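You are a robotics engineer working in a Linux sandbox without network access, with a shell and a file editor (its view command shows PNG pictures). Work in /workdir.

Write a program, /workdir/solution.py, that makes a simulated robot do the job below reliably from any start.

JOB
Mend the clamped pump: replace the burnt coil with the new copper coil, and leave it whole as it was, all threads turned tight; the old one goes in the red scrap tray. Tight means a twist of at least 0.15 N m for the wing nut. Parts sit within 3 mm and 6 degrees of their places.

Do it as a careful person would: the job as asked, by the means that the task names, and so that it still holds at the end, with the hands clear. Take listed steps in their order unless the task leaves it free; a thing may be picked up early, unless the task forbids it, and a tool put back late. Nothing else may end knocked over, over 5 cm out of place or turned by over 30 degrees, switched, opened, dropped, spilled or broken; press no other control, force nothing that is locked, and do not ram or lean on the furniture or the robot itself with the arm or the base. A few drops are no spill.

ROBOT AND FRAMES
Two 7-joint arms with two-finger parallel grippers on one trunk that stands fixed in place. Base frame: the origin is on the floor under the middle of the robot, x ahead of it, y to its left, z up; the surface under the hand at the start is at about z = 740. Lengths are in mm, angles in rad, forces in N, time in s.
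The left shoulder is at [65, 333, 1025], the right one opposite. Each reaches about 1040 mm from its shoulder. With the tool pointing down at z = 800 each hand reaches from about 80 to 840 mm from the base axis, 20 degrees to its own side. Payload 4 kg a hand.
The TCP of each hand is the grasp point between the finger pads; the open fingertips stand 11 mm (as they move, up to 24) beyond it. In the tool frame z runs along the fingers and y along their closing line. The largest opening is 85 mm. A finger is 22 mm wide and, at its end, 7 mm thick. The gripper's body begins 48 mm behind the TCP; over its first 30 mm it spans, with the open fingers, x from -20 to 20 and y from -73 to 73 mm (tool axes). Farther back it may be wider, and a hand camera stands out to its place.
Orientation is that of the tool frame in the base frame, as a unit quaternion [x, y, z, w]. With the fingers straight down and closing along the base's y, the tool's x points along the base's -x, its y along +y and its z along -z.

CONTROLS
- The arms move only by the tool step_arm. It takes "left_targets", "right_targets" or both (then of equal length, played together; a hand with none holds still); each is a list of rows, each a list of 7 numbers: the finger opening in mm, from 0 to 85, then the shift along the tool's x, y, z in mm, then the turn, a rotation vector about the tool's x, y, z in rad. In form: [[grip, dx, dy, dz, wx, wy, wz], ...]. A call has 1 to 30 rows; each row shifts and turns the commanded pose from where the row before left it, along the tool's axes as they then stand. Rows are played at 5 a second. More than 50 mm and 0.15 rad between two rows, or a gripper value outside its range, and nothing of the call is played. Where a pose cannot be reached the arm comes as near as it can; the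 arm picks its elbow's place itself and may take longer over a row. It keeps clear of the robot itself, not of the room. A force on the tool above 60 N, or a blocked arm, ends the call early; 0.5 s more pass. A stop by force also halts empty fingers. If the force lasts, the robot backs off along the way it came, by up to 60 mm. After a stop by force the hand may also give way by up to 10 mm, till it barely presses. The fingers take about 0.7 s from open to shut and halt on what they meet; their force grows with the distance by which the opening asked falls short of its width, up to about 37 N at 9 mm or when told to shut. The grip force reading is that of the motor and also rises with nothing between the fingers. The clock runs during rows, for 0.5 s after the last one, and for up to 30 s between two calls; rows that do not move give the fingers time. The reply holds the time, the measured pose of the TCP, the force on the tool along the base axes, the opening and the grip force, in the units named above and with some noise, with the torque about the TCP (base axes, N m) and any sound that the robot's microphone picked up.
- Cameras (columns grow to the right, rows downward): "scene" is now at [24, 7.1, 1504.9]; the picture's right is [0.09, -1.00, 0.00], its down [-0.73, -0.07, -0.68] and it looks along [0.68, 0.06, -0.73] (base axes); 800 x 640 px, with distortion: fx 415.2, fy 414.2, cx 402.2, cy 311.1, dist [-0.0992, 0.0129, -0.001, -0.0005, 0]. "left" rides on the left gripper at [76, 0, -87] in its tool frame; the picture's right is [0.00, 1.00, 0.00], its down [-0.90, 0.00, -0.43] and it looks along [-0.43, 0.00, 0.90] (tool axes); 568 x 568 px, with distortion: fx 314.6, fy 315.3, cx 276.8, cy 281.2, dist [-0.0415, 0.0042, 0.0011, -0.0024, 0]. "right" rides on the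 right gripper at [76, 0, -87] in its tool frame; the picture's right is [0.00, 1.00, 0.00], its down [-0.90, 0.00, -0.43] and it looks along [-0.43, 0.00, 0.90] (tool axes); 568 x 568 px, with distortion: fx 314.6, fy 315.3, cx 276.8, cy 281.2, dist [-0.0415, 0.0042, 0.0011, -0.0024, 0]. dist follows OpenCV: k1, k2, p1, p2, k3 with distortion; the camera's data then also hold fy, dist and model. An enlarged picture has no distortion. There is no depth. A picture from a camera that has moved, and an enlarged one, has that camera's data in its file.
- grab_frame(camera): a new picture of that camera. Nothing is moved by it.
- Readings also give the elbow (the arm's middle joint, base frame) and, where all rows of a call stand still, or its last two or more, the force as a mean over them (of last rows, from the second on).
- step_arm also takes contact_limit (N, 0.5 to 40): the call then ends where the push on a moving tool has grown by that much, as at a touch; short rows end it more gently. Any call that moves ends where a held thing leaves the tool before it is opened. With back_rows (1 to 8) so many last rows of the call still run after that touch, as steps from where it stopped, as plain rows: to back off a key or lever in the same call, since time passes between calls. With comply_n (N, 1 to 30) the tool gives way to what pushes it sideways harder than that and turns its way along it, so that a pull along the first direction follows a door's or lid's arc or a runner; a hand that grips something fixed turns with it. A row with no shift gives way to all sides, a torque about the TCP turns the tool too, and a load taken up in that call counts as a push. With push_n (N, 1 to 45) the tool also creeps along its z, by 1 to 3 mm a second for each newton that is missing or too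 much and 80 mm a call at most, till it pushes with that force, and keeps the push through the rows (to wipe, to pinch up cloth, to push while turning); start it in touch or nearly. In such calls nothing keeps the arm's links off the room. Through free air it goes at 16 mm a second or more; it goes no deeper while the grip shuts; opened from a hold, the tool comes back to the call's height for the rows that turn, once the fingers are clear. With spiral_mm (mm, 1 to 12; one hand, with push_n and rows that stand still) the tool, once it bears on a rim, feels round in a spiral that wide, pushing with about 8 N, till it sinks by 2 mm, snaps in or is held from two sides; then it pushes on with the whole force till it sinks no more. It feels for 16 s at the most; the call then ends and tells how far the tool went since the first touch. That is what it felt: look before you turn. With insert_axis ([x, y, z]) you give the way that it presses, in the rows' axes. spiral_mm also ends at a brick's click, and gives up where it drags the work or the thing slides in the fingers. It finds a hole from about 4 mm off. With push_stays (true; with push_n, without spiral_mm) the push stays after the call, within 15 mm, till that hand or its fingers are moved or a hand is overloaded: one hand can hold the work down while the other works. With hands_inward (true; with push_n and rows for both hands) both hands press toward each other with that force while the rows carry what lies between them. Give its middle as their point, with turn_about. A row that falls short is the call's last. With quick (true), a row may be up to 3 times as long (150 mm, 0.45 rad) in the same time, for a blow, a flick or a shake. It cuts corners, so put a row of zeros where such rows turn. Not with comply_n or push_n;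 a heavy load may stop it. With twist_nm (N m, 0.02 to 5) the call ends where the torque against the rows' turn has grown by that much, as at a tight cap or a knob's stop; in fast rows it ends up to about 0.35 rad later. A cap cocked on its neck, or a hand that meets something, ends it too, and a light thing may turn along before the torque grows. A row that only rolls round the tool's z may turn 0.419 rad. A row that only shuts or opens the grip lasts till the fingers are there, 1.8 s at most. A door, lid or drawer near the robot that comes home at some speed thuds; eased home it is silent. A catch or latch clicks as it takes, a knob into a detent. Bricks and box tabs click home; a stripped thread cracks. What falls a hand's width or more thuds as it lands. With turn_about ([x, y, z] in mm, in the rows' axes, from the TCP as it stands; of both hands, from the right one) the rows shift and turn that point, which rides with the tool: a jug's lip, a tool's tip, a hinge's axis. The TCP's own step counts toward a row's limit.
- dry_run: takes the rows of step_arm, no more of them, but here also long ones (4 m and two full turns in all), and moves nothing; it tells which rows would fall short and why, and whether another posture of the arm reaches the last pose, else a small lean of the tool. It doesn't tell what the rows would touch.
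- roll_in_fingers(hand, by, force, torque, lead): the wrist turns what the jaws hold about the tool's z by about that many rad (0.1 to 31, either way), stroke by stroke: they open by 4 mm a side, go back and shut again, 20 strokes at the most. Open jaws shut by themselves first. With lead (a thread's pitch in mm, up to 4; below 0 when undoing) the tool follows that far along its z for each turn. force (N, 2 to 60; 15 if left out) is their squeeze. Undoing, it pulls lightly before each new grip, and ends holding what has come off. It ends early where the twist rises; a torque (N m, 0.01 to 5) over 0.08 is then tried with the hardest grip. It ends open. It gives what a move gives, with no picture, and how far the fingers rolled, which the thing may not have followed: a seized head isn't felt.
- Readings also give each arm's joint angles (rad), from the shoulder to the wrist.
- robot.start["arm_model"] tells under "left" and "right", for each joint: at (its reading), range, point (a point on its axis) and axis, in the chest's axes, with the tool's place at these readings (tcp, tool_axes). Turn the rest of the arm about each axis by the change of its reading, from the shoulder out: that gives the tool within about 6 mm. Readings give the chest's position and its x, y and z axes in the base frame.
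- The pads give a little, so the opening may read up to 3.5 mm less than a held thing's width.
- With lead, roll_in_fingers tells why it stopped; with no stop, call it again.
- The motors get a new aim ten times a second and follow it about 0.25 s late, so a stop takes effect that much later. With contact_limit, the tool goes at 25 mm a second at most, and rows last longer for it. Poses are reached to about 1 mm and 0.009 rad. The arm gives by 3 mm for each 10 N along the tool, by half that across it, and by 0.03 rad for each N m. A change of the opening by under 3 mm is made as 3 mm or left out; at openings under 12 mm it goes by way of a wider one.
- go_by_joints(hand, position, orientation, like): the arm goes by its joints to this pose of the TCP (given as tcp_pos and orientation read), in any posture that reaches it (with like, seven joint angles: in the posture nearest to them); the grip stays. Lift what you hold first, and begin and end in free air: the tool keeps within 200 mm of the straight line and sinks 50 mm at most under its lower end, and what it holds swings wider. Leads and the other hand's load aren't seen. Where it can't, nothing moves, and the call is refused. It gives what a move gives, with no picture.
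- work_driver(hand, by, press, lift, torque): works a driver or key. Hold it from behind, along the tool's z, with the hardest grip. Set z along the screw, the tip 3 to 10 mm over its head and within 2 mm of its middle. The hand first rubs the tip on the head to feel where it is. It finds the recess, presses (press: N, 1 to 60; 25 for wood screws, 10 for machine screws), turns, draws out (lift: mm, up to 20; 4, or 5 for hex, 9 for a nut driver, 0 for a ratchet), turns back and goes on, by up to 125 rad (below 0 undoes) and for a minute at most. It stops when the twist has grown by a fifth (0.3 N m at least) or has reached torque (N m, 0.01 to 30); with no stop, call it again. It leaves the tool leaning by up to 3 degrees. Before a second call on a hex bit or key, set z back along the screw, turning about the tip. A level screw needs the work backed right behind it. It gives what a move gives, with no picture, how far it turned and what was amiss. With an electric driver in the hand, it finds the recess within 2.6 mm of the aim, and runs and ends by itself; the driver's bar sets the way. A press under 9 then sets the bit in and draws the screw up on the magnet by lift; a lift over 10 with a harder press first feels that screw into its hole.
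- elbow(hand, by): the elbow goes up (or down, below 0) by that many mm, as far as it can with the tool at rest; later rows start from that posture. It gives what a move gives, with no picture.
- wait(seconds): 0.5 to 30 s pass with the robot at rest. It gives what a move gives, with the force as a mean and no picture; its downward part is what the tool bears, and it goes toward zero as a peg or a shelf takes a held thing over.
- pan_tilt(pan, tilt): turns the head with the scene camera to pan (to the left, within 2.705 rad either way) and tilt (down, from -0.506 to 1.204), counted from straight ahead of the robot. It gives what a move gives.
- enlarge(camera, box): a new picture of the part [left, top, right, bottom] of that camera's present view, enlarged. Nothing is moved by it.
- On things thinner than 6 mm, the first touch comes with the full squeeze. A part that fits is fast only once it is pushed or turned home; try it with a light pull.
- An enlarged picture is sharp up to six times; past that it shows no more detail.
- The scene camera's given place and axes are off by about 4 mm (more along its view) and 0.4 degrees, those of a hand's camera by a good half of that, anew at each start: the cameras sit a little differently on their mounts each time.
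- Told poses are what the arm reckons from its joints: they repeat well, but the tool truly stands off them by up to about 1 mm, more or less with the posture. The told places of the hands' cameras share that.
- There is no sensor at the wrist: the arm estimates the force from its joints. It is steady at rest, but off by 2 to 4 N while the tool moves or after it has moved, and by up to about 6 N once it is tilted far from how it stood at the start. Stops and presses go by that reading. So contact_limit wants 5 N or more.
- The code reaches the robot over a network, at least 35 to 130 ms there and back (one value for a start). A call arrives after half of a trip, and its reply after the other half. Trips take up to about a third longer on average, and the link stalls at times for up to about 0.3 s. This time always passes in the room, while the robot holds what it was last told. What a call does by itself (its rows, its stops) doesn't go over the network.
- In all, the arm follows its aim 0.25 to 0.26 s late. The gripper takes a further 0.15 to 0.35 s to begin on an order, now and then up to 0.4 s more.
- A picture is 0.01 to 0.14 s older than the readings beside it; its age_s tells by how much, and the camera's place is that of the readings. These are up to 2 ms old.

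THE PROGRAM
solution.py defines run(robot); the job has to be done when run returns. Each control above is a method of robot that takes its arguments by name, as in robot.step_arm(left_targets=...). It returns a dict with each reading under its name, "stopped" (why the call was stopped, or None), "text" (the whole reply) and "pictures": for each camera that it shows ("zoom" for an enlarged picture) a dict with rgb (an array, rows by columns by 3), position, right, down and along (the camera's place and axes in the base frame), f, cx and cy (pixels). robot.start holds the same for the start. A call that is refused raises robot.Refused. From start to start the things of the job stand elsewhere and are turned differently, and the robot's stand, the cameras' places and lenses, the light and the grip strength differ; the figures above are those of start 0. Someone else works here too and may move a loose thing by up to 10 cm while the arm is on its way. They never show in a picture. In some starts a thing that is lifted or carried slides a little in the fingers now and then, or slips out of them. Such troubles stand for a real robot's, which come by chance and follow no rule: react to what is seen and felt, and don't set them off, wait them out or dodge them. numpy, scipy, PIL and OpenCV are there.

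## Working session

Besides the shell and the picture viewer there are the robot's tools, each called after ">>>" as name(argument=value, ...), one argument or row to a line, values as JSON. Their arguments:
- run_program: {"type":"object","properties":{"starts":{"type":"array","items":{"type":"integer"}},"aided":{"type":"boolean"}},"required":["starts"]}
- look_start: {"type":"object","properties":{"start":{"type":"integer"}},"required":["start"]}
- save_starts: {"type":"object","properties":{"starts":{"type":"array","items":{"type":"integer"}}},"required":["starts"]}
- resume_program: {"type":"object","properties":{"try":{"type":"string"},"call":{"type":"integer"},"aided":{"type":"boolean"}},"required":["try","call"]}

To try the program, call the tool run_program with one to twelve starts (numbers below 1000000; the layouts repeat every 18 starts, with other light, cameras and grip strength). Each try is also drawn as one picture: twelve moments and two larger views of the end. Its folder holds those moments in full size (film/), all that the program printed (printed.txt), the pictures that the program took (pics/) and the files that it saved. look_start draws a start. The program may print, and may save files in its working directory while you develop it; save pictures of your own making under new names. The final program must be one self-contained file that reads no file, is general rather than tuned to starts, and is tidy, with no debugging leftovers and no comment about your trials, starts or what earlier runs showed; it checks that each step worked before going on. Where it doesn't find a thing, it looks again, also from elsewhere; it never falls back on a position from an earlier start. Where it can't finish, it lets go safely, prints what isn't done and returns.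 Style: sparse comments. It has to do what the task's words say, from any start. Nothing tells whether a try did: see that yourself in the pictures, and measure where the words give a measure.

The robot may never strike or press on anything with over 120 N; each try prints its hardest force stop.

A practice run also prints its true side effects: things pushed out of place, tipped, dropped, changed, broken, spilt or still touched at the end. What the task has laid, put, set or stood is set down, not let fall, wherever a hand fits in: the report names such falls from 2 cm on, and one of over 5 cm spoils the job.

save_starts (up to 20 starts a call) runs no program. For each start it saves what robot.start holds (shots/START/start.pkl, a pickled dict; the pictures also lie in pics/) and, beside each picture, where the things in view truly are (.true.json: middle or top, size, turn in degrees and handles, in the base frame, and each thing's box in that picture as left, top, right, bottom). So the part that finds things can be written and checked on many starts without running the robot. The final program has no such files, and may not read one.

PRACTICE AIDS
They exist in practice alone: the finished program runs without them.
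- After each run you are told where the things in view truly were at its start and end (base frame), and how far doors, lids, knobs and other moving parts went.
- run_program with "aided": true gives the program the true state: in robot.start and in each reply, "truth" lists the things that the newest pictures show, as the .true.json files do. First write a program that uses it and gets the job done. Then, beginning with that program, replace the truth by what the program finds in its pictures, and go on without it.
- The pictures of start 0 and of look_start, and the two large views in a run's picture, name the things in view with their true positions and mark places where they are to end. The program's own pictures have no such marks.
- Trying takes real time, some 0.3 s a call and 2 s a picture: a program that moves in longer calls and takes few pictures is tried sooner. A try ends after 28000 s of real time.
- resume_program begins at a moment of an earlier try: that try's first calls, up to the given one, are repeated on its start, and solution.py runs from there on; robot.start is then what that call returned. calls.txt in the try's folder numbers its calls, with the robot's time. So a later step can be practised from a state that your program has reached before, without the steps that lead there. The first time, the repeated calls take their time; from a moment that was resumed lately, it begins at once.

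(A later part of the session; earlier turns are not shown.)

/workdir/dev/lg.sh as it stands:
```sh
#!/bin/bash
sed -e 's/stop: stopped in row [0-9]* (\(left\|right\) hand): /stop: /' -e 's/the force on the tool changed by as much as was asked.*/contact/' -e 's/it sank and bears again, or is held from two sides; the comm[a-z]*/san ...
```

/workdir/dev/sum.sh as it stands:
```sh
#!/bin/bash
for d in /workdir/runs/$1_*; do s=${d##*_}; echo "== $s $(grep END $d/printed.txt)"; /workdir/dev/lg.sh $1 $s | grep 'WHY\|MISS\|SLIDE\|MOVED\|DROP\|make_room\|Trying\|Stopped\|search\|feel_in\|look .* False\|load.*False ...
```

>>> run_program(
  starts=[36,37,38,39,40,41,42,43,44,45,46,47],
  aided=true,
)

```text
start 36: the program ran to its end; ended at 1108 s after 659 calls; force stops 0; side effects: none; picture: runs/032_start36/film.png
truly, at the start (base frame, mm): copper coil middle [668.0, 221.0, 783.0], turned -90.0 degrees; new copper coil middle [595.0, -68.0, 759.0], turned -94.0 degrees; terminal bridge middle [668.0, 200.0, 807.0], turned -90.0 degrees; rotor housing middle [668.0, 200.0, 833.0], turned -90.0 degrees; seal ring middle [668.0, 200.0, 848.0], turned -90.0 degrees; volute cover middle [654.0, 200.0, 875.0], turned -90.0 degrees; wing nut middle [668.0, 253.0, 867.0], turned -90.0 degrees; wing nut middle [668.0, 147.0, 867.0], turned -90.0 degrees; burnt coil middle [668.0, 179.0, 783.0], turned -90.0 degrees; red scrap tray top [728.0, -20.0, 744.0], turned -90.0 degrees; rotor middle [688.0, 510.0, 824.0], turned -90.0 degrees; thumb nut middle [576.0, 573.0, 759.0], turned -90.0 degrees; shop towel middle [668.0, -227.0, 759.0], its own corners [[641.0, -194.0, 741.0], [611.0, -323.0, 743.0], [745.0, -273.0, 741.0], [655.0, -124.0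, 741.0]], 18% lying open; link plug middle [688.0, 565.0, 766.0], turned -90.0 degrees; thumb nut middle [576.0, 623.0, 759.0], turned -90.0 degrees; spinner cap middle [631.0, 615.0, 763.0], turned -90.0 degrees
truly, at the end (base frame, mm): copper coil middle [668.0, 221.0, 783.0], turned -90.0 degrees; new copper coil middle [668.0, 179.0, 783.0], turned -90.0 degrees; terminal bridge middle [667.0, 200.0, 807.0], turned -90.0 degrees; rotor housing middle [668.0, 200.0, 833.0], turned -91.0 degrees; seal ring middle [668.0, 199.0, 848.0], turned -91.0 degrees; volute cover middle [654.0, 200.0, 875.0], turned -91.0 degrees; wing nut middle [668.0, 253.0, 867.0], turned -41.0 degrees; wing nut middle [668.0, 147.0, 867.0], turned -50.0 degrees; burnt coil middle [728.0, -19.0, 763.0], turned 0.0 degrees; red scrap tray top [728.0, -20.0, 744.0], turned -90.0 degrees; thumb nut middle [576.0, 573.0, 759.0], turned -90.0 degrees

start 37: the program ran to its end; ended at 1139 s after 678 calls; force stops 0; side effects: none; picture: runs/032_start37/film.png
truly, at the start (base frame, mm): copper coil middle [668.0, 221.0, 783.0], turned -90.0 degrees; new copper coil middle [742.0, 215.0, 759.0], turned -90.0 degrees; terminal bridge middle [668.0, 200.0, 807.0], turned -90.0 degrees; rotor housing middle [668.0, 200.0, 833.0], turned -90.0 degrees; seal ring middle [668.0, 200.0, 848.0], turned -90.0 degrees; volute cover middle [654.0, 200.0, 875.0], turned -90.0 degrees; wing nut middle [668.0, 253.0, 867.0], turned -90.0 degrees; wing nut middle [668.0, 147.0, 867.0], turned -90.0 degrees; burnt coil middle [668.0, 179.0, 783.0], turned -90.0 degrees; red scrap tray top [621.0, -23.0, 744.0], turned 93.0 degrees
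truly, at the end (base frame, mm): copper coil middle [668.0, 221.0, 783.0], turned -90.0 degrees; new copper coil middle [668.0, 179.0, 783.0], turned -90.0 degrees; terminal bridge middle [667.0, 200.0, 807.0], turned -90.0 degrees; rotor housing middle [668.0, 201.0, 833.0], turned -90.0 degrees; seal ring middle [668.0, 201.0, 848.0], turned -90.0 degrees; volute cover middle [654.0, 200.0, 875.0], turned -90.0 degrees; wing nut middle [668.0, 253.0, 867.0], turned -41.0 degrees; wing nut middle [668.0, 147.0, 867.0], turned -51.0 degrees; burnt coil middle [622.0, -23.0, 763.0], turned 33.0 degrees; red scrap tray top [621.0, -23.0, 744.0], turned 93.0 degrees; thumb nut middle [576.0, 573.0, 759.0], turned -90.0 degrees

start 38: the program ran to its end; ended at 588 s after 317 calls; force stops 0; side effects: none; picture: runs/032_start38/film.png
truly, at the start (base frame, mm): copper coil middle [668.0, 121.0, 783.0], turned -90.0 degrees; new copper coil middle [479.0, 10.0, 759.0], turned 64.0 degrees; terminal bridge middle [668.0, 100.0, 807.0], turned -90.0 degrees; rotor housing middle [668.0, 100.0, 833.0], turned -90.0 degrees; seal ring middle [668.0, 100.0, 848.0], turned -90.0 degrees; volute cover middle [654.0, 100.0, 875.0], turned -90.0 degrees; wing nut middle [668.0, 153.0, 867.0], turned -90.0 degrees; wing nut middle [668.0, 47.0, 867.0], turned -90.0 degrees; burnt coil middle [668.0, 79.0, 783.0], turned -90.0 degrees; red scrap tray top [728.0, -120.0, 744.0], turned -90.0 degrees
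truly, at the end (base frame, mm): copper coil middle [668.0, 121.0, 783.0], turned -90.0 degrees; new copper coil middle [479.0, 10.0, 759.0], turned 64.0 degrees; terminal bridge middle [471.0, -128.0, 744.0], turned -90.0 degrees; rotor housing middle [384.0, 125.0, 760.0], turned -90.0 degrees; pump impeller middle [384.0, 125.0, 767.0], turned -90.0 degrees; seal ring middle [384.0, 125.0, 775.0], turned -90.0 degrees; volute cover middle [540.0, 284.0, 763.0], turned -90.0 degrees; wing nut middle [488.0, 180.0, 749.0], turned 135.0 degrees; wing nut middle [568.0, -121.0, 749.0], turned 135.0 degrees; burnt coil middle [668.0, 79.0, 783.0], turned -90.0 degrees; red scrap tray top [728.0, -120.0, 744.0], turned -90.0 degrees; thumb nut middle [576.0, 523.0, 759.0], turned -90.0 degrees; thumb nut middle [576.0, 473.0, 759.0], turned -90.0 degrees; thumb nut middle [576.0, 573.0, 759.0], turned -90.0 degrees

start 39: the program ran to its end; ended at 1150 s after 700 calls; force stops 0; side effects: none; picture: runs/032_start39/film.png
truly, at the start (base frame, mm): copper coil middle [668.0, 121.0, 783.0], turned -90.0 degrees; new copper coil middle [682.0, -48.0, 759.0], turned -75.0 degrees; terminal bridge middle [668.0, 100.0, 807.0], turned -90.0 degrees; rotor housing middle [668.0, 100.0, 833.0], turned -90.0 degrees; seal ring middle [668.0, 100.0, 848.0], turned -90.0 degrees; volute cover middle [654.0, 100.0, 875.0], turned -90.0 degrees; wing nut middle [668.0, 153.0, 867.0], turned -90.0 degrees; wing nut middle [668.0, 47.0, 867.0], turned -90.0 degrees; burnt coil middle [668.0, 79.0, 783.0], turned -90.0 degrees; red scrap tray top [547.0, 54.0, 744.0], turned -97.0 degrees
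truly, at the end (base frame, mm): copper coil middle [668.0, 121.0, 783.0], turned -90.0 degrees; new copper coil middle [668.0, 79.0, 783.0], turned -90.0 degrees; terminal bridge middle [668.0, 100.0, 807.0], turned -90.0 degrees; rotor housing middle [669.0, 100.0, 833.0], turned -90.0 degrees; seal ring middle [668.0, 100.0, 848.0], turned -89.0 degrees; volute cover middle [655.0, 100.0, 875.0], turned -90.0 degrees; wing nut middle [668.0, 153.0, 867.0], turned 130.0 degrees; wing nut middle [668.0, 47.0, 867.0], turned 121.0 degrees; burnt coil middle [548.0, 54.0, 763.0], turned -157.0 degrees; red scrap tray top [547.0, 54.0, 744.0], turned -97.0 degrees; thumb nut middle [576.0, 523.0, 759.0], turned -90.0 degrees; thumb nut middle [576.0, 473.0, 759.0], turned -90.0 degrees; thumb nut middle [576.0, 573.0, 759.0], turned -90.0 degrees

start 40: the program ran to its end; ended at 1108 s after 655 calls; force stops 0; side effects: none; picture: runs/032_start40/film.png
truly, at the start (base frame, mm): copper coil middle [668.0, 121.0, 783.0], turned -90.0 degrees; new copper coil middle [571.0, 229.0, 759.0], turned 112.0 degrees; terminal bridge middle [668.0, 100.0, 807.0], turned -90.0 degrees; rotor housing middle [668.0, 100.0, 833.0], turned -90.0 degrees; seal ring middle [668.0, 100.0, 848.0], turned -90.0 degrees; volute cover middle [654.0, 100.0, 875.0], turned -90.0 degrees; wing nut middle [668.0, 153.0, 867.0], turned -90.0 degrees; wing nut middle [668.0, 47.0, 867.0], turned -90.0 degrees; burnt coil middle [668.0, 79.0, 783.0], turned -90.0 degrees; red scrap tray top [531.0, -41.0, 744.0], turned 48.0 degrees; red scrap tray middle [531.0, -41.0, 757.0], turned 48.0 degrees
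truly, at the end (base frame, mm): copper coil middle [668.0, 121.0, 783.0], turned -90.0 degrees; new copper coil middle [668.0, 79.0, 783.0], turned 90.0 degrees; terminal bridge middle [667.0, 100.0, 807.0], turned -90.0 degrees; rotor housing middle [668.0, 100.0, 833.0], turned -90.0 degrees; seal ring middle [668.0, 100.0, 848.0], turned -90.0 degrees; volute cover middle [655.0, 100.0, 875.0], turned -90.0 degrees; wing nut middle [668.0, 153.0, 867.0], turned -50.0 degrees; wing nut middle [668.0, 47.0, 867.0], turned -59.0 degrees; burnt coil middle [530.0, -42.0, 763.0], turned 48.0 degrees; red scrap tray top [531.0, -41.0, 744.0], turned 48.0 degrees; thumb nut middle [576.0, 523.0, 759.0], turned -90.0 degrees; thumb nut middle [576.0, 473.0, 759.0], turned -90.0 degrees; thumb nut middle [576.0, 573.0, 759.0], turned -90.0 degrees

start 41: the program ran to its end; ended at 1145 s after 688 calls; force stops 0; side effects: none; picture: runs/032_start41/film.png
truly, at the start (base frame, mm): copper coil middle [618.0, -29.0, 783.0], turned -90.0 degrees; new copper coil middle [515.0, 75.0, 759.0], turned 54.0 degrees; terminal bridge middle [618.0, -50.0, 807.0], turned -90.0 degrees; rotor housing middle [618.0, -50.0, 833.0], turned -90.0 degrees; seal ring middle [618.0, -50.0, 848.0], turned -90.0 degrees; volute cover middle [604.0, -50.0, 875.0], turned -90.0 degrees; wing nut middle [618.0, 3.0, 867.0], turned -90.0 degrees; wing nut middle [618.0, -103.0, 867.0], turned -90.0 degrees; burnt coil middle [618.0, -71.0, 783.0], turned -90.0 degrees; red scrap tray top [498.0, -80.0, 744.0], turned -104.0 degrees; red scrap tray middle [498.0, -80.0, 757.0], turned -104.0 degrees
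truly, at the end (base frame, mm): copper coil middle [618.0, -29.0, 783.0], turned -90.0 degrees; new copper coil middle [618.0, -72.0, 783.0], turned -90.0 degrees; terminal bridge middle [618.0, -50.0, 807.0], turned -90.0 degrees; rotor housing middle [619.0, -50.0, 833.0], turned -90.0 degrees; seal ring middle [619.0, -50.0, 848.0], turned -90.0 degrees; volute cover middle [605.0, -50.0, 875.0], turned -90.0 degrees; wing nut middle [618.0, 3.0, 867.0], turned 177.0 degrees; wing nut middle [618.0, -103.0, 867.0], turned 168.0 degrees; burnt coil middle [497.0, -80.0, 763.0], turned -163.0 degrees; red scrap tray top [498.0, -80.0, 744.0], turned -104.0 degrees; thumb nut middle [526.0, 473.0, 759.0], turned -90.0 degrees; thumb nut middle [526.0, 423.0, 759.0], turned -90.0 degrees; thumb nut middle [526.0, 373.0, 759.0], turned -90.0 degrees

start 42: the program ran to its end; ended at 1099 s after 644 calls; force stops 0; side effects: none; picture: runs/032_start42/film.png
truly, at the start (base frame, mm): copper coil middle [668.0, 121.0, 783.0], turned -90.0 degrees; new copper coil middle [520.0, -96.0, 759.0], turned 2.0 degrees; terminal bridge middle [668.0, 100.0, 807.0], turned -90.0 degrees; rotor housing middle [668.0, 100.0, 833.0], turned -90.0 degrees; seal ring middle [668.0, 100.0, 848.0], turned -90.0 degrees; volute cover middle [654.0, 100.0, 875.0], turned -90.0 degrees; wing nut middle [668.0, 153.0, 867.0], turned -90.0 degrees; wing nut middle [668.0, 47.0, 867.0], turned -90.0 degrees; burnt coil middle [668.0, 79.0, 783.0], turned -90.0 degrees; red scrap tray top [667.0, -74.0, 744.0], turned -15.0 degrees; thumb nut middle [576.0, 473.0, 759.0], turned -90.0 degrees; red scrap tray middle [667.0, -74.0, 757.0], turned -15.0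 degrees; rotor middle [688.0, 410.0, 824.0], turned -90.0 degrees; thumb nut middle [576.0, 523.0, 759.0], turned -90.0 degrees; spinner cap middle [631.0, 515.0, 763.0], turned -90.0 degrees; link plug middle [688.0, 465.0, 766.0], turned -90.0 degrees
truly, at the end (base frame, mm): copper coil middle [668.0, 121.0, 783.0], turned -90.0 degrees; new copper coil middle [668.0, 79.0, 783.0], turned -90.0 degrees; terminal bridge middle [669.0, 100.0, 807.0], turned -90.0 degrees; rotor housing middle [669.0, 99.0, 833.0], turned -90.0 degrees; seal ring middle [669.0, 99.0, 848.0], turned -90.0 degrees; volute cover middle [654.0, 101.0, 875.0], turned -90.0 degrees; wing nut middle [668.0, 153.0, 867.0], turned -50.0 degrees; wing nut middle [668.0, 47.0, 867.0], turned -59.0 degrees; burnt coil middle [667.0, -74.0, 763.0], turned 15.0 degrees; red scrap tray top [667.0, -74.0, 744.0], turned -15.0 degrees; thumb nut middle [576.0, 523.0, 759.0], turned -90.0 degrees; thumb nut middle [576.0, 473.0, 759.0], turned -90.0 degrees; thumb nut middle [576.0, 573.0, 759.0], turned -90.0 degrees

start 43: the program ran to its end; ended at 1112 s after 666 calls; force stops 0; side effects: none; picture: runs/032_start43/film.png
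truly, at the start (base frame, mm): copper coil middle [618.0, 71.0, 783.0], turned -90.0 degrees; new copper coil middle [593.0, 218.0, 759.0], turned -4.0 degrees; terminal bridge middle [618.0, 50.0, 807.0], turned -90.0 degrees; rotor housing middle [618.0, 50.0, 833.0], turned -90.0 degrees; seal ring middle [618.0, 50.0, 848.0], turned -90.0 degrees; volute cover middle [604.0, 50.0, 875.0], turned -90.0 degrees; wing nut middle [618.0, 103.0, 867.0], turned -90.0 degrees; wing nut middle [618.0, -3.0, 867.0], turned -90.0 degrees; burnt coil middle [618.0, 29.0, 783.0], turned -90.0 degrees; red scrap tray top [611.0, -171.0, 744.0], turned -157.0 degrees; rotor middle [638.0, 360.0, 824.0], turned -90.0 degrees; thumb nut middle [526.0, 423.0, 759.0], turned -90.0 degrees; link plug middle [638.0, 415.0, 766.0], turned -90.0 degrees; thumb nut middle [526.0, 473.0, 759.0], turned -90.0 degrees; spinner cap middle [581.0, 465.0, 763.0], turned -90.0 degrees; fan capacitor middle [706.0, 353.0, 767.0], turned -90.0 degrees
truly, at the end (base frame, mm): copper coil middle [618.0, 71.0, 783.0], turned -90.0 degrees; new copper coil middle [618.0, 29.0, 783.0], turned 89.0 degrees; terminal bridge middle [618.0, 50.0, 807.0], turned -90.0 degrees; rotor housing middle [618.0, 50.0, 833.0], turned -91.0 degrees; seal ring middle [618.0, 50.0, 848.0], turned -91.0 degrees; volute cover middle [604.0, 50.0, 875.0], turned -91.0 degrees; wing nut middle [618.0, 103.0, 867.0], turned -79.0 degrees; wing nut middle [618.0, -3.0, 867.0], turned -89.0 degrees; burnt coil middle [612.0, -172.0, 763.0], turned -37.0 degrees; red scrap tray top [611.0, -171.0, 744.0], turned -157.0 degrees; thumb nut middle [526.0, 523.0, 759.0], turned -90.0 degrees; thumb nut middle [526.0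, 473.0, 759.0], turned -90.0 degrees; thumb nut middle [526.0, 573.0, 759.0], turned -90.0 degrees; thumb nut middle [526.0, 423.0, 759.0], turned -90.0 degrees; spinner cap middle [581.0, 465.0, 763.0], turned -90.0 degrees; drive collar middle [581.0, 540.0, 757.0], turned -90.0 degrees

start 44: the program ran to its end; ended at 1087 s after 688 calls; force stops 0; side effects: none; picture: runs/032_start44/film.png
truly, at the start (base frame, mm): copper coil middle [618.0, 171.0, 783.0], turned -90.0 degrees; new copper coil middle [479.0, 5.0, 759.0], turned -59.0 degrees; terminal bridge middle [618.0, 150.0, 807.0], turned -90.0 degrees; rotor housing middle [618.0, 150.0, 833.0], turned -90.0 degrees; seal ring middle [618.0, 150.0, 848.0], turned -90.0 degrees; volute cover middle [604.0, 150.0, 875.0], turned -90.0 degrees; wing nut middle [618.0, 203.0, 867.0], turned -90.0 degrees; wing nut middle [618.0, 97.0, 867.0], turned -90.0 degrees; burnt coil middle [618.0, 129.0, 783.0], turned -90.0 degrees; red scrap tray top [678.0, -70.0, 744.0], turned -90.0 degrees; rotor middle [638.0, 460.0, 824.0], turned -90.0 degrees; thumb nut middle [526.0, 523.0, 759.0], turned -90.0 degrees; thumb nut middle [526.0, 573.0, 759.0], turned -90.0 degrees
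truly, at the end (base frame, mm): copper coil middle [618.0, 171.0, 783.0], turned -90.0 degrees; new copper coil middle [618.0, 129.0, 783.0], turned -90.0 degrees; terminal bridge middle [618.0, 149.0, 807.0], turned -90.0 degrees; rotor housing middle [619.0, 149.0, 833.0], turned -90.0 degrees; seal ring middle [619.0, 150.0, 848.0], turned -91.0 degrees; volute cover middle [605.0, 149.0, 875.0], turned -90.0 degrees; wing nut middle [618.0, 203.0, 867.0], turned -47.0 degrees; wing nut middle [618.0, 97.0, 867.0], turned 124.0 degrees; burnt coil middle [679.0, -71.0, 763.0], turned -60.0 degrees; red scrap tray top [678.0, -70.0, 744.0], turned -90.0 degrees; thumb nut middle [526.0, 523.0, 759.0], turned -90.0 degrees; thumb nut middle [526.0, 573.0, 759.0], turned -90.0 degrees; thumb nut middle [526.0, 623.0, 759.0], turned -90.0 degrees; thumb nut middle [526.0, 673.0, 759.0], turned -90.0 degrees; spinner cap middle [581.0, 565.0, 763.0], turned -90.0 degrees

start 45: the program ran to its end; ended at 1132 s after 662 calls; force stops 0; side effects: none; picture: runs/032_start45/film.png
truly, at the start (base frame, mm): copper coil middle [668.0, 121.0, 783.0], turned -90.0 degrees; new copper coil middle [493.0, 77.0, 759.0], turned -71.0 degrees; terminal bridge middle [668.0, 100.0, 807.0], turned -90.0 degrees; rotor housing middle [668.0, 100.0, 833.0], turned -90.0 degrees; seal ring middle [668.0, 100.0, 848.0], turned -90.0 degrees; volute cover middle [654.0, 100.0, 875.0], turned -90.0 degrees; wing nut middle [668.0, 153.0, 867.0], turned -90.0 degrees; wing nut middle [668.0, 47.0, 867.0], turned -90.0 degrees; burnt coil middle [668.0, 79.0, 783.0], turned -90.0 degrees; red scrap tray top [728.0, -120.0, 744.0], turned -90.0 degrees
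truly, at the end (base frame, mm): copper coil middle [668.0, 121.0, 783.0], turned -90.0 degrees; new copper coil middle [668.0, 78.0, 783.0], turned -90.0 degrees; terminal bridge middle [669.0, 100.0, 807.0], turned -90.0 degrees; rotor housing middle [668.0, 100.0, 833.0], turned -90.0 degrees; seal ring middle [669.0, 100.0, 848.0], turned -90.0 degrees; volute cover middle [655.0, 100.0, 875.0], turned -90.0 degrees; wing nut middle [668.0, 153.0, 867.0], turned 130.0 degrees; wing nut middle [668.0, 47.0, 867.0], turned -59.0 degrees; burnt coil middle [755.0, -119.0, 763.0], turned -171.0 degrees; red scrap tray top [728.0, -120.0, 744.0], turned -90.0 degrees; thumb nut middle [576.0, 523.0, 759.0], turned -90.0 degrees; thumb nut middle [576.0, 473.0, 759.0], turned -90.0 degrees; thumb nut middle [576.0, 573.0, 759.0], turned -90.0 degrees

start 46: the program ran to its end; ended at 573 s after 322 calls; force stops 1, the hardest at 60 N; side effects: none; picture: runs/032_start46/film.png
truly, at the start (base frame, mm): copper coil middle [668.0, 121.0, 783.0], turned -90.0 degrees; new copper coil middle [527.0, 126.0, 759.0], turned -168.0 degrees; terminal bridge middle [668.0, 100.0, 807.0], turned -90.0 degrees; rotor housing middle [668.0, 100.0, 833.0], turned -90.0 degrees; seal ring middle [668.0, 100.0, 848.0], turned -90.0 degrees; volute cover middle [654.0, 100.0, 875.0], turned -90.0 degrees; wing nut middle [668.0, 153.0, 867.0], turned -90.0 degrees; wing nut middle [668.0, 47.0, 867.0], turned -90.0 degrees; burnt coil middle [668.0, 79.0, 783.0], turned -90.0 degrees; red scrap tray top [728.0, -120.0, 744.0], turned -90.0 degrees
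truly, at the end (base frame, mm): copper coil middle [668.0, 121.0, 783.0], turned -90.0 degrees; new copper coil middle [527.0, 126.0, 759.0], turned -168.0 degrees; terminal bridge middle [456.0, 262.0, 744.0], turned -90.0 degrees; rotor housing middle [541.0, -132.0, 760.0], turned -90.0 degrees; pump impeller middle [541.0, -132.0, 767.0], turned -90.0 degrees; seal ring middle [541.0, -132.0, 775.0], turned -90.0 degrees; volute cover middle [396.0, 39.0, 763.0], turned -90.0 degrees; wing nut middle [550.0, 273.0, 749.0], turned -90.0 degrees; wing nut middle [519.0, -15.0, 749.0], turned -90.0 degrees; burnt coil middle [668.0, 79.0, 783.0], turned -90.0 degrees; red scrap tray top [728.0, -120.0, 744.0], turned -90.0 degrees; thumb nut middle [576.0, 523.0, 759.0], turned -90.0 degrees; thumb nut middle [576.0, 473.0, 759.0], turned -90.0 degrees; thumb nut middle [576.0, 573.0, 759.0], turned -90.0 degrees

start 47: the program ran to its end; ended at 1080 s after 650 calls; force stops 0; side effects: none; picture: runs/032_start47/film.png
truly, at the start (base frame, mm): copper coil middle [618.0, 171.0, 783.0], turned -90.0 degrees; new copper coil middle [481.0, -155.0, 759.0], turned -32.0 degrees; terminal bridge middle [618.0, 150.0, 807.0], turned -90.0 degrees; rotor housing middle [618.0, 150.0, 833.0], turned -90.0 degrees; seal ring middle [618.0, 150.0, 848.0], turned -90.0 degrees; volute cover middle [604.0, 150.0, 875.0], turned -90.0 degrees; wing nut middle [618.0, 203.0, 867.0], turned -90.0 degrees; wing nut middle [618.0, 97.0, 867.0], turned -90.0 degrees; burnt coil middle [618.0, 129.0, 783.0], turned -90.0 degrees; red scrap tray top [643.0, -6.0, 744.0], turned 91.0 degrees; red scrap tray middle [643.0, -6.0, 757.0], turned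 91.0 degrees; shop towel middle [618.0, -277.0, 759.0], its own corners [[591.0, -244.0, 741.0], [561.0, -373.0, 743.0], [695.0, -323.0, 741.0], [605.0, -174.0, 741.0]], 18% lying open
truly, at the end (base frame, mm): copper coil middle [618.0, 171.0, 783.0], turned -90.0 degrees; new copper coil middle [618.0, 129.0, 783.0], turned -90.0 degrees; terminal bridge middle [619.0, 150.0, 807.0], turned -90.0 degrees; rotor housing middle [618.0, 149.0, 833.0], turned -90.0 degrees; seal ring middle [619.0, 149.0, 848.0], turned -90.0 degrees; volute cover middle [605.0, 150.0, 875.0], turned -90.0 degrees; wing nut middle [618.0, 203.0, 867.0], turned 119.0 degrees; wing nut middle [618.0, 97.0, 867.0], turned -57.0 degrees; burnt coil middle [644.0, -7.0, 763.0], turned -180.0 degrees; red scrap tray top [643.0, -6.0, 744.0], turned 91.0 degrees; thumb nut middle [526.0, 523.0, 759.0], turned -90.0 degrees; thumb nut middle [526.0, 573.0, 759.0], turned -90.0 degrees; thumb nut middle [526.0, 623.0, 759.0], turned -90.0 degrees; thumb nut middle [526.0, 673.0, 759.0], turned -90.0 degrees; spinner cap middle [581.0, 565.0, 763.0], turned -90.0 degrees
```

```bash
cd /workdir; dev/sum.sh 032 9; dev/lg.sh 032 start38 | tail -40 | cut -c1-200;  dev/lg.sh 032 start46 | tail -40 | cut -c1-200
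```

```text
== start36  659 1108.1  END
 391 653.2 MISS width 0.0 for 28.0 TRUE [403.0, 244.0] foot 740.0 y-4.0 t0
Trying again: the fingers missed the cover.
 392 653.2 look left cover -> False [452.4 163. 740.7] y-0.4 l0.0 TRUE [403.0, 244.0] foot 740.0 y-4.0 t0
 392 653.2 search cover
 397 660.5 search cover -> bench [416.9 243. 740.7] y-3.8 l0.0 TRUE [403.0, 244.0] foot 740.0 y-4.0 t0
The right wing nut is tight at 0.69 N m.
The left wing nut is tight at 0.58 N m.
== start37  678 1139.4  END
 15 17.2 search new coil
 48 82.6 search new coil -> bench [742.1 216.1 741.8] y0.5 l0.0 TRUE [742.0, 215.0] foot 740.0 y0.0 t0
The right wing nut is tight at 0.64 N m.
 545 925.7 MISS width 0.0 for 3.2 TRUE [447.0, 241.0] foot 740.0 y-9.0 t0
Trying again: the fingers missed the left wing nut.
 546 925.7 look left left wing nut -> False [489.7 271.1 741.8] y-0.1 l0.0 TRUE [447.0, 241.0] foot 740.0 y-9.0 t0
 546 925.7 search left wing nut
 550 929.9 search left wing nut -> bench [447. 241.8 741.8] y-9.4 l0.0 TRUE [447.0, 241.0] foot 740.0 y-9.0 t0
The left wing nut is tight at 0.53 N m.
== start38  317  587.8  END
Trying again: the burnt coil caught on something.
 288 529.1 TRUE SLIDE burnt coil [-1.5 -0.2 2.9] tilt 0 foot 765.0
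 288 529.1 WHY met left at [659.3 60. 791. ] tool z [ 33.4 64.6 -68.7] x [37.4 57.8 72.5] short [ 0.3 1.1 129.2] [-1.4 0.4 -2.7] j [ 1.1 1.4 1. 0.8 -0
Trying again: the left hand met something on its way.
 289 531.3 TRUE SLIDE burnt coil [ 8.9 -2.4 6.6] tilt 0 foot 789.0
 289 531.3 WHY met left at [656. 49.8 813.1] tool z [ 31.8 64.7 -69.3] x [43.8 54.8 71.3] short [ 3.3 10.2 107.8] [-0.8 0.6 -4.1] j [ 1. 1.4 1.1 0.7 -
Trying again: the left hand met something on its way.
 290 533.7 WHY met left at [656.7 49.2 813.8] tool z [ 27.1 65.2 -70.9] x [44.7 56.7 69.2] short [ -0.7 0.6 108.9] [-2.3 1.7 -0. ] j [ 1. 1.4 1.1 0.6 
Trying again: the left hand met something on its way.
== start39  700 1150.1  END
 112 211.3 stop: the held thing left the tool; the commanded pose is now the ['heard: thud'] 
 112 211.3 TRUE SLIDE right wing nut [ 12.8 -183.1 70.5] tilt 0 foot 858.0
Trying again: the right wing nut slipped out of the fingers.
 112 211.3 search right wing nut
 116 214.3 search right wing nut -> bench [633.2 -13.1 740. ] y-174.9 l0.0 TRUE [632.0, -13.0] foot 740.0 y5.0 t0
 362 606.5 feel_in left -> gap 24.4 off [2.6 0.2] TRUE [671.0, 101.0] foot 829.0 y-3.0 t8
 363 613.7 feel_in left -> gap 15.1 off [-0.1 0.3] TRUE [668.0, 101.0] foot 821.0 y0.0 t7
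 364 621.5 feel_in left -> gap 15.2 off [0.2 0.2] TRUE [668.0, 101.0] foot 821.0 y0.0 t7
Trying again: the rotor housing did not go home.
== start40  655 1108.1  END
 433 725.3 feel_in left -> gap -0.3 off [-0.4 -0.1] TRUE [668.0, 47.0] foot 864.0 y73.0 t0
The right wing nut is tight at 0.52 N m.
 551 930.4 feel_in left -> gap -0.0 off [0.4 0.4] TRUE [668.0, 153.0] foot 864.0 y81.0 t0
The left wing nut is tight at 0.58 N m.
== start41  688 1145.5  END
 304 528.4 TRUE SLIDE burnt coil [-0.3 0.4 4.1] tilt 1 foot 892.0
Trying again: something lies where the burnt coil was to go.
The right wing nut is tight at 0.49 N m.
 583 967.0 feel_in right -> gap -0.5 off [ 0.8 -0.8] TRUE [618.0, 3.0] foot 864.0 y-52.0 t0
The left wing nut is tight at 0.47 N m.
== start42  643 1098.9  END
 323 578.0 feel_in left -> gap -1.3 off [ 0.2 -0.3] TRUE [669.0, 79.0] foot 764.0 y0.0 t0
The right wing nut is tight at 0.68 N m.
The left wing nut is tight at 0.57 N m.
== start43  666 1112.2  END
Trying again: the new coil has shifted in the fingers.
 342 593.0 feel_in left -> gap -0.4 off [-0.5 -1.4] TRUE [618.0, 29.0] foot 764.0 y179.0 t0
The right wing nut is tight at 0.94 N m.
The left wing nut is tight at 0.94 N m.
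== start44  688 1086.9  END
 240 408.9 stop: the held thing left the tool; the commanded pose is now the ['heard: thud'] 
 240 408.9 TRUE SLIDE cover [ 25.9 -30.7 156.4] tilt 0 foot 740.0
Trying again: the cover slipped out of the fingers.
 240 408.9 search cover
 244 413.2 search cover -> bench [528.2 306.3 740.2] y5.7 l0.0 TRUE [514.0, 305.0] foot 740.0 y6.0 t0
 276 465.6 stop: the held thing left the tool; the commanded pose is now the ['heard: thud'] 
 276 465.6 TRUE SLIDE terminal bridge [ 1.7 -1.1 60.2] tilt 0 foot 740.0
 276 465.6 WHY met left at [394. 358.4 825.8] tool z [ 0.6 -0. -100. ] x [ -0.6 -100. -0. ] short [ -1.5 -0.9 -20.7] [-0.3 0. -0.2] j [-0.3 0.5 -0.3 2
Trying again: the left hand met something on its way.
== start45  662 1131.8  END
 268 480.8 look left terminal bridge -> False [668.3 97.1 802. ] y0.1 l0.0 TRUE [668.0, 100.0] foot 802.0 y0.0 t0
 268 480.8 search terminal bridge
 272 484.1 search terminal bridge -> pump [667.6 100.3 803.4] y0.1 l3.0 TRUE [668.0, 100.0] foot 802.0 y0.0 t0
 313 560.9 look_at_load left -> False slid [ 0. -0. 0.] [ 0. -0. -0.] [ 752. -123.2 814. ] y-60.3 l0.3 TRUE [764.0, -122.0] foot 812.0 y-81.0 t1
 314 560.9 look left scrap tray -> False [ 736.7 -123. 740.1] y89.5 l0.0 TRUE [728.0, -120.0] foot 740.0 y0.0 t0
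 314 560.9 search scrap tray
 318 566.9 search scrap tray -> bench [ 726. -120.5 739.9] y90.1 l0.0 TRUE [728.0, -120.0] foot 740.0 y0.0 t0
The right wing nut is tight at 0.59 N m.
The left wing nut is tight at 0.44 N m.
== start46  322  573.1  END
Trying again: the burnt coil caught on something.
 294 515.8 WHY met left at [658.1 58.1 794.2] tool z [ 33.8 65.1 -67.9] x [38. 56.6 73.2] short [ 0.4 1.1 125.8] [-1.3 0.3 -3.1] j [ 1.1 1.4 1. 0.8 -0
Trying again: the left hand met something on its way.
 295 518.0 TRUE SLIDE burnt coil [-2.6 0. 5.5] tilt 0 foot 774.0
 295 518.0 WHY met left at [657.3 57.3 803.6] tool z [ 31.7 65.6 -68.5] x [43.8 54. 71.9] short [ 0.8 0.8 117.6] [-1.1 0.6 -3.7] j [ 1. 1.4 1.1 0.7 -0
Trying again: the left hand met something on its way.
 296 519.6 TRUE SLIDE burnt coil [0.4 0.6 6.6] tilt 0 foot 785.0
 296 519.6 WHY met left at [656.1 52.8 818. ] tool z [ 29.8 66.2 -68.8] x [43.8 54.5 71.5] short [ 1.2 4.5 104.8] [-1.1 0.4 0.1] j [ 1. 1.4 1. 0.7 -0.
Trying again: the left hand met something on its way.
== start47  650 1079.7  END
The right wing nut is tight at 0.64 N m.
The left wing nut is tight at 0.44 N m.
```

```bash
cd /workdir && cat dev/lg.sh; dev/lg.sh 032 start38 | grep -v '^$' | sed -n '/tell_coils/,$p' | cut -c1-220 | head -60;  dev/lg.sh 032 start45 | grep -v '^$' | sed -n '/tell_coils/,/deliver new/p' | cut -c1-220 | head -40
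```

```text
#!/bin/bash
sed -e 's/stop: stopped in row [0-9]* (\(left\|right\) hand): /stop: /' -e 's/the force on the tool changed by as much as was asked.*/contact/' -e 's/it sank and bears again, or is held from two sides; the comm[a-z]*/sank/' -e 's/the \(left\|right\) tool went since the first touch//' -e 's/ cpu [0-9.]*//' -e 's/array//g' -e 's/  */ /g' /workdir/runs/$1*$2/printed.txt | cut -c1-190
 272 500.3 tell_coils
 275 505.1 deliver burnt coil tray
 275 505.1 plan burnt coil -> 20 108 None
 275 505.1 plan burnt coil -> 536 108 left w49.1 flaw 10.2 low 1 slant 48 roll 0 -> lean 0
 275 505.1 take left burnt coil
 279 515.0 refit_pump left burnt coil -> [666.7 98.5 740.1] y-0.1 l0.0
 280 515.0 match BURNT_COIL 0.83 (tint 0.99) [670.2 78.5 764.3] y-0.2 l0.1
 280 515.0 look left burnt coil -> True [670.2 78.5 764.3] y-0.2 l0.1 TRUE [668.0, 79.0] foot 764.0 y0.0 t0
 286 525.3 shut_on left burnt coil -> 46.7 [659.5 61.4 786.4] j [ 1.1 1.4 1. 0.8 -0.2 1.3 -1.7] TRUE [668.0, 79.0] foot 764.0 y-4.0 t0
 287 527.0 stop: contact
Trying again: the burnt coil caught on something.
 287 527.0 set_down left bench
 288 529.1 stop: the arm was blocked; the commanded pose is now the measured 
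 288 529.1 TRUE SLIDE burnt coil [-1.5 -0.2 2.9] tilt 0 foot 765.0
 288 529.1 WHY met left at [659.3 60. 791. ] tool z [ 33.4 64.6 -68.7] x [37.4 57.8 72.5] short [ 0.3 1.1 129.2] [-1.4 0.4 -2.7] j [ 1.1 1.4 1. 0.8 -0.2 1.3 -1.6] want [ 0.8 1.1 0. 0.8 0.8 1
Trying again: the left hand met something on its way.
 288 529.1 set_down left bench
 289 531.3 stop: the arm was blocked; the commanded pose is now the measured 
 289 531.3 TRUE SLIDE burnt coil [ 8.9 -2.4 6.6] tilt 0 foot 789.0
 289 531.3 WHY met left at [656. 49.8 813.1] tool z [ 31.8 64.7 -69.3] x [43.8 54.8 71.3] short [ 3.3 10.2 107.8] [-0.8 0.6 -4.1] j [ 1. 1.4 1.1 0.7 -0.2 1.4 -1.5] want [ 0.8 1.1 0. 0.7 0.8 
Trying again: the left hand met something on its way.
 289 531.3 set_down left bench
 290 533.7 stop: the arm was blocked (hand on something outside); the command 
 290 533.7 WHY met left at [656.7 49.2 813.8] tool z [ 27.1 65.2 -70.9] x [44.7 56.7 69.2] short [ -0.7 0.6 108.9] [-2.3 1.7 -0. ] j [ 1. 1.4 1.1 0.6 -0.3 1.5 -1.5] want [ 0.8 1.1 0. 0.6 0.8
Trying again: the left hand met something on its way.
 290 533.7 set_down left bench
 291 535.8 stop: the arm was blocked (hand on something outside); the command 
 291 535.8 WHY met left at [657.3 48.7 814.7] tool z [ 24.6 68. -69.1] x [48.1 53.3 69.6] short [ -0.6 0.5 108.9] [-2.2 -1. -2.6] j [ 0.9 1.4 1.1 0.5 -0.3 1.6 -1.5] want [ 0.8 1.2 0. 0.5 0.7
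Trying again: the left hand met something on its way.
 291 535.8 set_down left bench
 292 538.0 stop: the arm was blocked (hand on something outside); the command 
 292 538.0 WHY met left at [657.7 48.6 815.5] tool z [ 22.8 70.7 -66.9] x [51.3 49.7 70. ] short [ -0.4 0.1 109.1] [-1.9 -1.1 -2.5] j [ 0.9 1.5 1. 0.3 -0.2 1.7 -1.5] want [ 0.8 1.3 0. 0.3 0.
Trying again: the left hand met something on its way.
 292 538.0 set_down left bench
 293 539.9 stop: the arm was blocked (hand on something outside); the command 
 293 539.9 TRUE SLIDE burnt coil [-2.2 -0.4 2.6] tilt 0 foot 789.0
 293 539.9 WHY met left at [657.8 48.2 815.8] tool z [ 22.5 71.9 -65.7] x [52. 48.2 70.5] short [-0.1 0.4 68.5] [-0.7 -0.7 -0.7] j [ 0.9 1.5 1. 0.2 -0.2 1.8 -1.5] want [ 0.8 1.4 0. 0.2 0.8 1
Trying again: the left hand met something on its way.
 293 539.9 set_down left bench
 294 542.0 stop: the arm was blocked (hand on something outside); the command 
 294 542.0 WHY met left at [657.8 48.3 816.4] tool z [ 23. 73.4 -63.9] x [55. 44.4 70.7] short [ -7.3 6.8 109.4] [-0.5 -1.3 -2.5] j [ 0.8 1.5 1. 0.2 -0.2 1.8 -1.5] want [ 0.8 1.3 0. 0.3 0.8 
Trying again: the left hand met something on its way.
 294 542.0 set_down left bench
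 295 544.2 stop: the arm was blocked (hand on something outside); the command 
 295 544.2 TRUE SLIDE burnt coil [-3.3 0.3 1.3] tilt 0 foot 789.0
 295 544.2 WHY met left at [657.7 49.1 817. ] tool z [ 23.6 74.1 -62.9] x [57.8 41.3 70.4] short [ -8. 7. 109.4] [-0.1 -0.8 -2.2] j [ 0.9 1.5 0.9 0.2 -0.1 1.8 -1.4] want [ 0.8 1.3 0. 0.3 0.8
Trying again: the left hand met something on its way.
 295 544.2 set_down left bench
 296 546.3 stop: the arm was blocked (hand on something outside); the command 
 296 546.3 WHY met left at [657.9 49.7 817.5] tool z [ 24.2 75.1 -61.5] x [60. 38.2 70.3] short [ -7.7 6.7 109.5] [-0.3 -1. -1.9] j [ 0.9 1.5 0.9 0.2 -0.1 1.8 -1.4] want [ 0.8 1.3 0. 0.3 0.8
Trying again: the left hand met something on its way.
 296 546.3 set_down left bench
 297 548.5 stop: the arm was blocked (hand on something outside); the command 
 297 548.5 WHY met left at [657.5 50.1 818.1] tool z [ 24.8 75.9 -60.2] x [62. 35.4 70.1] short [ -6.9 6.8 109.5] [-0.3 -0.9 -1.8] j [ 0.9 1.5 0.9 0.2 -0. 1.8 -1.4] want [ 0.8 1.3 0. 0.3 0.8
Trying again: the left hand met something on its way.
 297 548.5 set_down left bench
 298 550.6 stop: the arm was blocked (hand on something outside); the command 
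 298 550.6 TRUE SLIDE burnt coil [-24.2 5.7 16.5] tilt 0 foot 764.0
 298 550.6 WHY met left at [661.6 47.7 819.4] tool z [ 27.5 76. -58.9] x [66. 29.6 69. ] short [-11.1 9.3 108.7] [ 0.8 -1.5 -3.8] j [ 0.9 1.5 0.9 0.2 0. 1.8 -1.3] want [ 0.8 1.3 0. 0.3 0.9 1
Trying again: the left hand met something on its way.
 290 520.0 tell_coils
 293 524.8 deliver burnt coil tray
 293 524.8 plan burnt coil -> 20 108 None
 293 524.8 plan burnt coil -> 536 108 left w49.1 flaw 10.2 low 1 slant 48 roll 0 -> lean 0
 293 524.8 take left burnt coil
 297 534.9 refit_pump left burnt coil -> [667.7 98.2 740. ] y0.0 l0.0
 298 534.9 match BURNT_COIL 0.82 (tint 0.99) [667.7 77.3 763.5] y-0.1 l0.2
 298 534.9 look left burnt coil -> True [667.7 77.3 763.5] y-0.1 l0.2 TRUE [668.0, 79.0] foot 764.0 y0.0 t0
 308 549.1 shut_on left burnt coil -> 46.0 [658.8 59.4 786.8] j [ 1.1 1.4 1.1 0.9 -0.2 1.2 -1.7] TRUE [668.0, 79.0] foot 764.0 y-3.0 t0
 309 555.1 set_down left tray
 313 560.9 match BURNT_COIL 0.13 (tint 0.90) [ 756.5 -122.4 817.9] y-61.8 l4.8
 313 560.9 match BURNT_COIL 0.30 (tint 0.95) [ 747.8 -123.7 831.7] y-59.3 l59.8
 313 560.9 look_at_load left -> False slid [ 0. -0. 0.] [ 0. -0. -0.] [ 752. -123.2 814. ] y-60.3 l0.3 TRUE [764.0, -122.0] foot 812.0 y-81.0 t1
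 314 560.9 match TRAY 0.17 (tint 0.86) [ 732.7 -125.4 740. ] y97.5 l0.0
 314 560.9 match TRAY 0.28 (tint 0.88) [ 736.8 -122.8 741.3] y90.3 l1.7
 314 560.9 look left scrap tray -> False [ 736.7 -123. 740.1] y89.5 l0.0 TRUE [728.0, -120.0] foot 740.0 y0.0 t0
 314 560.9 search scrap tray
 318 566.9 match TRAY 0.91 (tint 1.00) [ 726. -120.5 739.9] y90.1 l0.0
 318 566.9 search scrap tray -> bench [ 726. -120.5 739.9] y90.1 l0.0 TRUE [728.0, -120.0] foot 740.0 y0.0 t0
 322 577.1 lower left 5 -> gap 1.1 off [ 1.5 -0.1] TRUE [755.0, -119.0] foot 744.0 y-81.0 t1
 325 581.8 let_go left tray -> Mz -0.21
 326 581.8 match BURNT_COIL 0.74 (tint 0.99) [ 752.8 -120.2 743.8] y-81.6 l0.1
 326 581.8 look left burnt coil -> True [ 752.8 -120.2 743.8] y-81.6 l0.1 TRUE [755.0, -119.0] foot 744.0 y-81.0 t0
 326 581.8 deliver new coil seat
```

```bash
cd /workdir && cat dev/f.sh; R=032; source dev/f.sh; f 39 345 392 | cut -c1-200; echo; f 41 296 322 | cut -c1-200; echo; f 43 300 335 | cut -c1-200; echo; f 45 262 275 | cut -c1-200
```

```text
f () 
{ 
    dev/lg.sh $R start$1 | grep -v 'turn_nut\|comes_off\|refit_pump\|^\.\.\.\|stop: contact' | grep -v 'match .* 0\.[0-3][0-9] ' | awk -v a=$2 -v b=$3 '($1>=a && $1<=b && $1+0>0) {p=1} ($1+0>b) {p=0} p' | sed -e 's/np.float64//' -e 's/^ *\([0-9]*\) [0-9.]* /\1 /' | cut -c1-150
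}
350 shut_on left rotor housing -> 56.0 [417.7 204.8 777.8] j [ 0.4 0.6 0.1 2.1 -0.1 0.5 1.3] TRUE [418.0, 206.0] foot 740.0 y0.0 t0
351 insert left
354 match HOUSING 0.70 (tint 0.93) [670.1 102.6 896.6] y0.1 l0.5
354 look_at_load left -> True slid [-1.1 -0.4 -0. ] [-0.1 -0.3 0.1] [670.1 102.6 896.6] y0.1 l0.5 TRUE [670.0, 102.0] foot 896.0 y0.0 t0
361 lower left 6 -> gap 31.9 off [ 0.6 -0.2] TRUE [669.0, 100.0] foot 845.0 y-5.0 t0
362 stop: sank [': [2.0, -0.5, -7.6]']
362 feel_in left -> gap 24.4 off [2.6 0.2] TRUE [671.0, 101.0] foot 829.0 y-3.0 t8
363 stop: sank [': [-2.8, 0.3, -9.1]']
363 feel_in left -> gap 15.1 off [-0.1 0.3] TRUE [668.0, 101.0] foot 821.0 y0.0 t7
364 stop: sank [': [-0.5, 0.1, 0.1]']
364 feel_in left -> gap 15.2 off [0.2 0.2] TRUE [668.0, 101.0] foot 821.0 y0.0 t7
Trying again: the rotor housing did not go home.
365 set_down left bench
369 match HOUSING 0.77 (tint 0.87) [417.5 208. 779.3] y-5.7 l6.0
369 look_at_load left -> True slid [ 0.3 0. -0.2] [ 0.1 -6.5 5.8] [417.5 208. 779.3] y-5.7 l6.0 TRUE [417.0, 206.0] foot 773.0 y-6.0 t6
371 lower left 5 -> gap 0.0 off [-0.1 0.1] TRUE [417.0, 205.0] foot 740.0 y0.0 t0
373 let_go left bench -> Mz 0.15
374 match HOUSING 0.83 (tint 0.92) [417.5 204.7 740.1] y-0.2 l0.0
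374 look left rotor housing -> True [417.5 204.7 740.1] y-0.2 l0.0 TRUE [417.0, 205.0] foot 740.0 y0.0 t0
374 plan rotor housing -> 2 1 left w56.0 flaw 0.0 low 0 slant -0 roll -0 -> lean 0
374 take left rotor housing
378 match HOUSING 0.82 (tint 0.93) [418. 204.8 740.2] y-0.2 l0.0
378 look left rotor housing -> True [418. 204.8 740.2] y-0.2 l0.0 TRUE [417.0, 205.0] foot 740.0 y0.0 t0
383 shut_on left rotor housing -> 56.0 [417.9 204.2 778.6] j [ 0.3 0.6 0. 2.1 -0. 0.5 1.3] TRUE [418.0, 205.0] foot 740.0 y0.0 t0
384 insert left
387 match HOUSING 0.70 (tint 0.92) [671. 100.8 896.1] y0.3 l0.3
387 look_at_load left -> True slid [-0.7 -0.3 0.2] [ 0.3 -0.1 -0.2] [671. 100.8 896.1] y0.3 l0.3 TRUE [670.0, 101.0] foot 896.0 y0.0 t0

297 shut_on right burnt coil -> 38.1 [617.8 -72.4 800.2] j [ 0.6 1. 0.3 1.2 -0.3 1.1 -1.8] TRUE [618.0, -71.0] foot 764.0 y0.0 t0
298 set_down right tray
302 match BURNT_COIL 0.65 (tint 0.96) [499.2 -77.1 814.1] y75.9 l1.3
302 look_at_load right -> True slid [-0.9 0.7 -1. ] [0.3 1.2 0.3] [499.2 -77.1 814.1] y75.9 l1.3 TRUE [498.0, -77.0] foot 814.0 y76.0 t0
303 match TRAY 0.89 (tint 0.90) [497.4 -80.6 739.1] y76.5 l0.0
303 look right scrap tray -> True [497.4 -80.6 739.1] y76.5 l0.0 TRUE [498.0, -80.0] foot 740.0 y-14.0 t0
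304 TRUE SLIDE burnt coil [-0.3 0.4 4.1] tilt 1 foot 892.0
308 lower right 5 -> gap 5.6 off [ 0.1 -0.1] TRUE [498.0, -82.0] foot 744.0 y227.0 t3
309 lower right 9 -> gap 5.5 off [ 0. -0.1] TRUE [498.0, -82.0] foot 744.0 y227.0 t3
Trying again: something lies where the burnt coil was to go.
309 set_down right bench
313 match BURNT_COIL 0.72 (tint 0.99) [ 328. -115.6 774.9] y-0.2 l2.5
313 look_at_load right -> True slid [-0.2 1.1 3.8] [ 0.1 -1.1 0.1] [ 328. -115.6 774.9] y-0.2 l2.5 TRUE [329.0, -116.0] foot 775.0 y0.0 t3
315 lower right 5 -> gap 0.5 off [-0.5 0.1] TRUE [328.0, -117.0] foot 740.0 y0.0 t0
317 let_go right bench -> Mz -0.15
318 match BURNT_COIL 0.85 (tint 0.99) [ 326.9 -117.1 738.8] y0.1 l0.0
318 look right burnt coil -> True [ 326.9 -117.1 738.8] y0.1 l0.0 TRUE [328.0, -117.0] foot 740.0 y0.0 t0
318 plan burnt coil -> 20 108 right w38.0 flaw 0.0 low 0 slant 0 roll -0 -> lean 0
318 take right burnt coil
322 match BURNT_COIL 0.90 (tint 0.99) [ 327.4 -117.2 738.9] y0.3 l0.0
322 look right burnt coil -> True [ 327.4 -117.2 738.9] y0.3 l0.0 TRUE [328.0, -117.0] foot 740.0 y0.0 t0

303 match COIL 0.90 (tint 0.76) [592.1 218.5 740.6] y85.7 l0.0
303 look left new coil -> True [592.1 218.5 740.6] y85.7 l0.0 TRUE [593.0, 218.0] foot 740.0 y86.0 t0
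309 shut_on left new coil -> 38.1 [588.1 218.8 776.9] j [ 0.5 0.8 0.4 1.7 -0.5 0.5 0.3] TRUE [593.0, 218.0] foot 740.0 y86.0 t0
310 insert left
313 match COIL 0.80 (tint 0.79) [617.1 26.3 881.6] y-0.0 l0.2
313 look_at_load left -> True slid [ 0.1 -0.1 15.8] [-0.3 -0.2 0.1] [617.1 26.3 881.6] y-0.0 l0.2 TRUE [618.0, 26.0] foot 881.0 y0.0 t0
Trying again: the new coil has shifted in the fingers.
313 set_down left bench
317 match COIL 0.80 (tint 0.75) [331.8 -55.8 780.6] y0.0 l0.6
317 look_at_load left -> True slid [-0.7 0.4 16.3] [-0.4 -0.4 -0.1] [331.8 -55.8 780.6] y0.0 l0.6 TRUE [332.0, -57.0] foot 780.0 y0.0 t0
320 lower left 5 -> gap -0.3 off [1.1 0.3] TRUE [334.0, -59.0] foot 740.0 y-1.0 t0
322 let_go left bench -> Mz -0.06
323 match COIL 0.93 (tint 0.74) [333.5 -58. 740.6] y-0.6 l0.0
323 look left new coil -> True [333.5 -58. 740.6] y-0.6 l0.0 TRUE [334.0, -59.0] foot 740.0 y-1.0 t0
323 plan new coil -> 20 2 left w38.0 flaw 0.0 low 0 slant 0 roll 0 -> lean 0
323 take left new coil
327 match COIL 0.81 (tint 0.79) [333.4 -58. 740.6] y-0.6 l0.1
327 look left new coil -> True [333.4 -58. 740.6] y-0.6 l0.1 TRUE [334.0, -59.0] foot 740.0 y-1.0 t0
330 shut_on left new coil -> 38.1 [333.3 -57.9 777.8] j [ 1. 0.7 0.1 1.8 -0.1 0.7 0.7] TRUE [334.0, -58.0] foot 740.0 y-1.0 t0
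331 insert left
334 match COIL 0.80 (tint 0.81) [616.3 27.8 896.4] y179.8 l0.6
334 look_at_load left -> True slid [-1.3 -0.8 0.4] [-0.1 -0.7 -0.2] [616.3 27.8 896.4] y179.8 l0.6 TRUE [617.0, 28.0] foot 896.0 y180.0 t0

262 let_go left bench -> Mz -0.11
263 match HOUSING 0.84 (tint 0.92) [407.5 181.4 739.8] y-0.0 l0.0
263 look left rotor housing -> True [407.5 181.4 739.8] y-0.0 l0.0 TRUE [408.0, 180.0] foot 740.0 y0.0 t0
263 deliver terminal bridge bench
263 plan terminal bridge -> 2 128 left w34.0 flaw 0.0 low 0 slant 0 roll 0 -> lean 0
263 take left terminal bridge
268 look left terminal bridge -> False [668.3 97.1 802. ] y0.1 l0.0 TRUE [668.0, 100.0] foot 802.0 y0.0 t0
268 search terminal bridge
269 hunt_on_pump left terminal bridge
272 match BRIDGE 0.65 (tint 0.89) [667.6 100.3 803.4] y0.1 l3.0
272 search terminal bridge -> pump [667.6 100.3 803.4] y0.1 l3.0 TRUE [668.0, 100.0] foot 802.0 y0.0 t0
272 plan terminal bridge -> 2 128 left w34.0 flaw 0.0 low 0 slant -3 roll -0 -> lean 0
272 take left terminal bridge
275 match BRIDGE 0.45 (tint 0.82) [667.3 99.8 803.6] y-0.2 l3.5
275 look left terminal bridge -> True [667.3 99.8 803.6] y-0.2 l3.5 TRUE [668.0, 100.0] foot 802.0 y0.0 t0
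```

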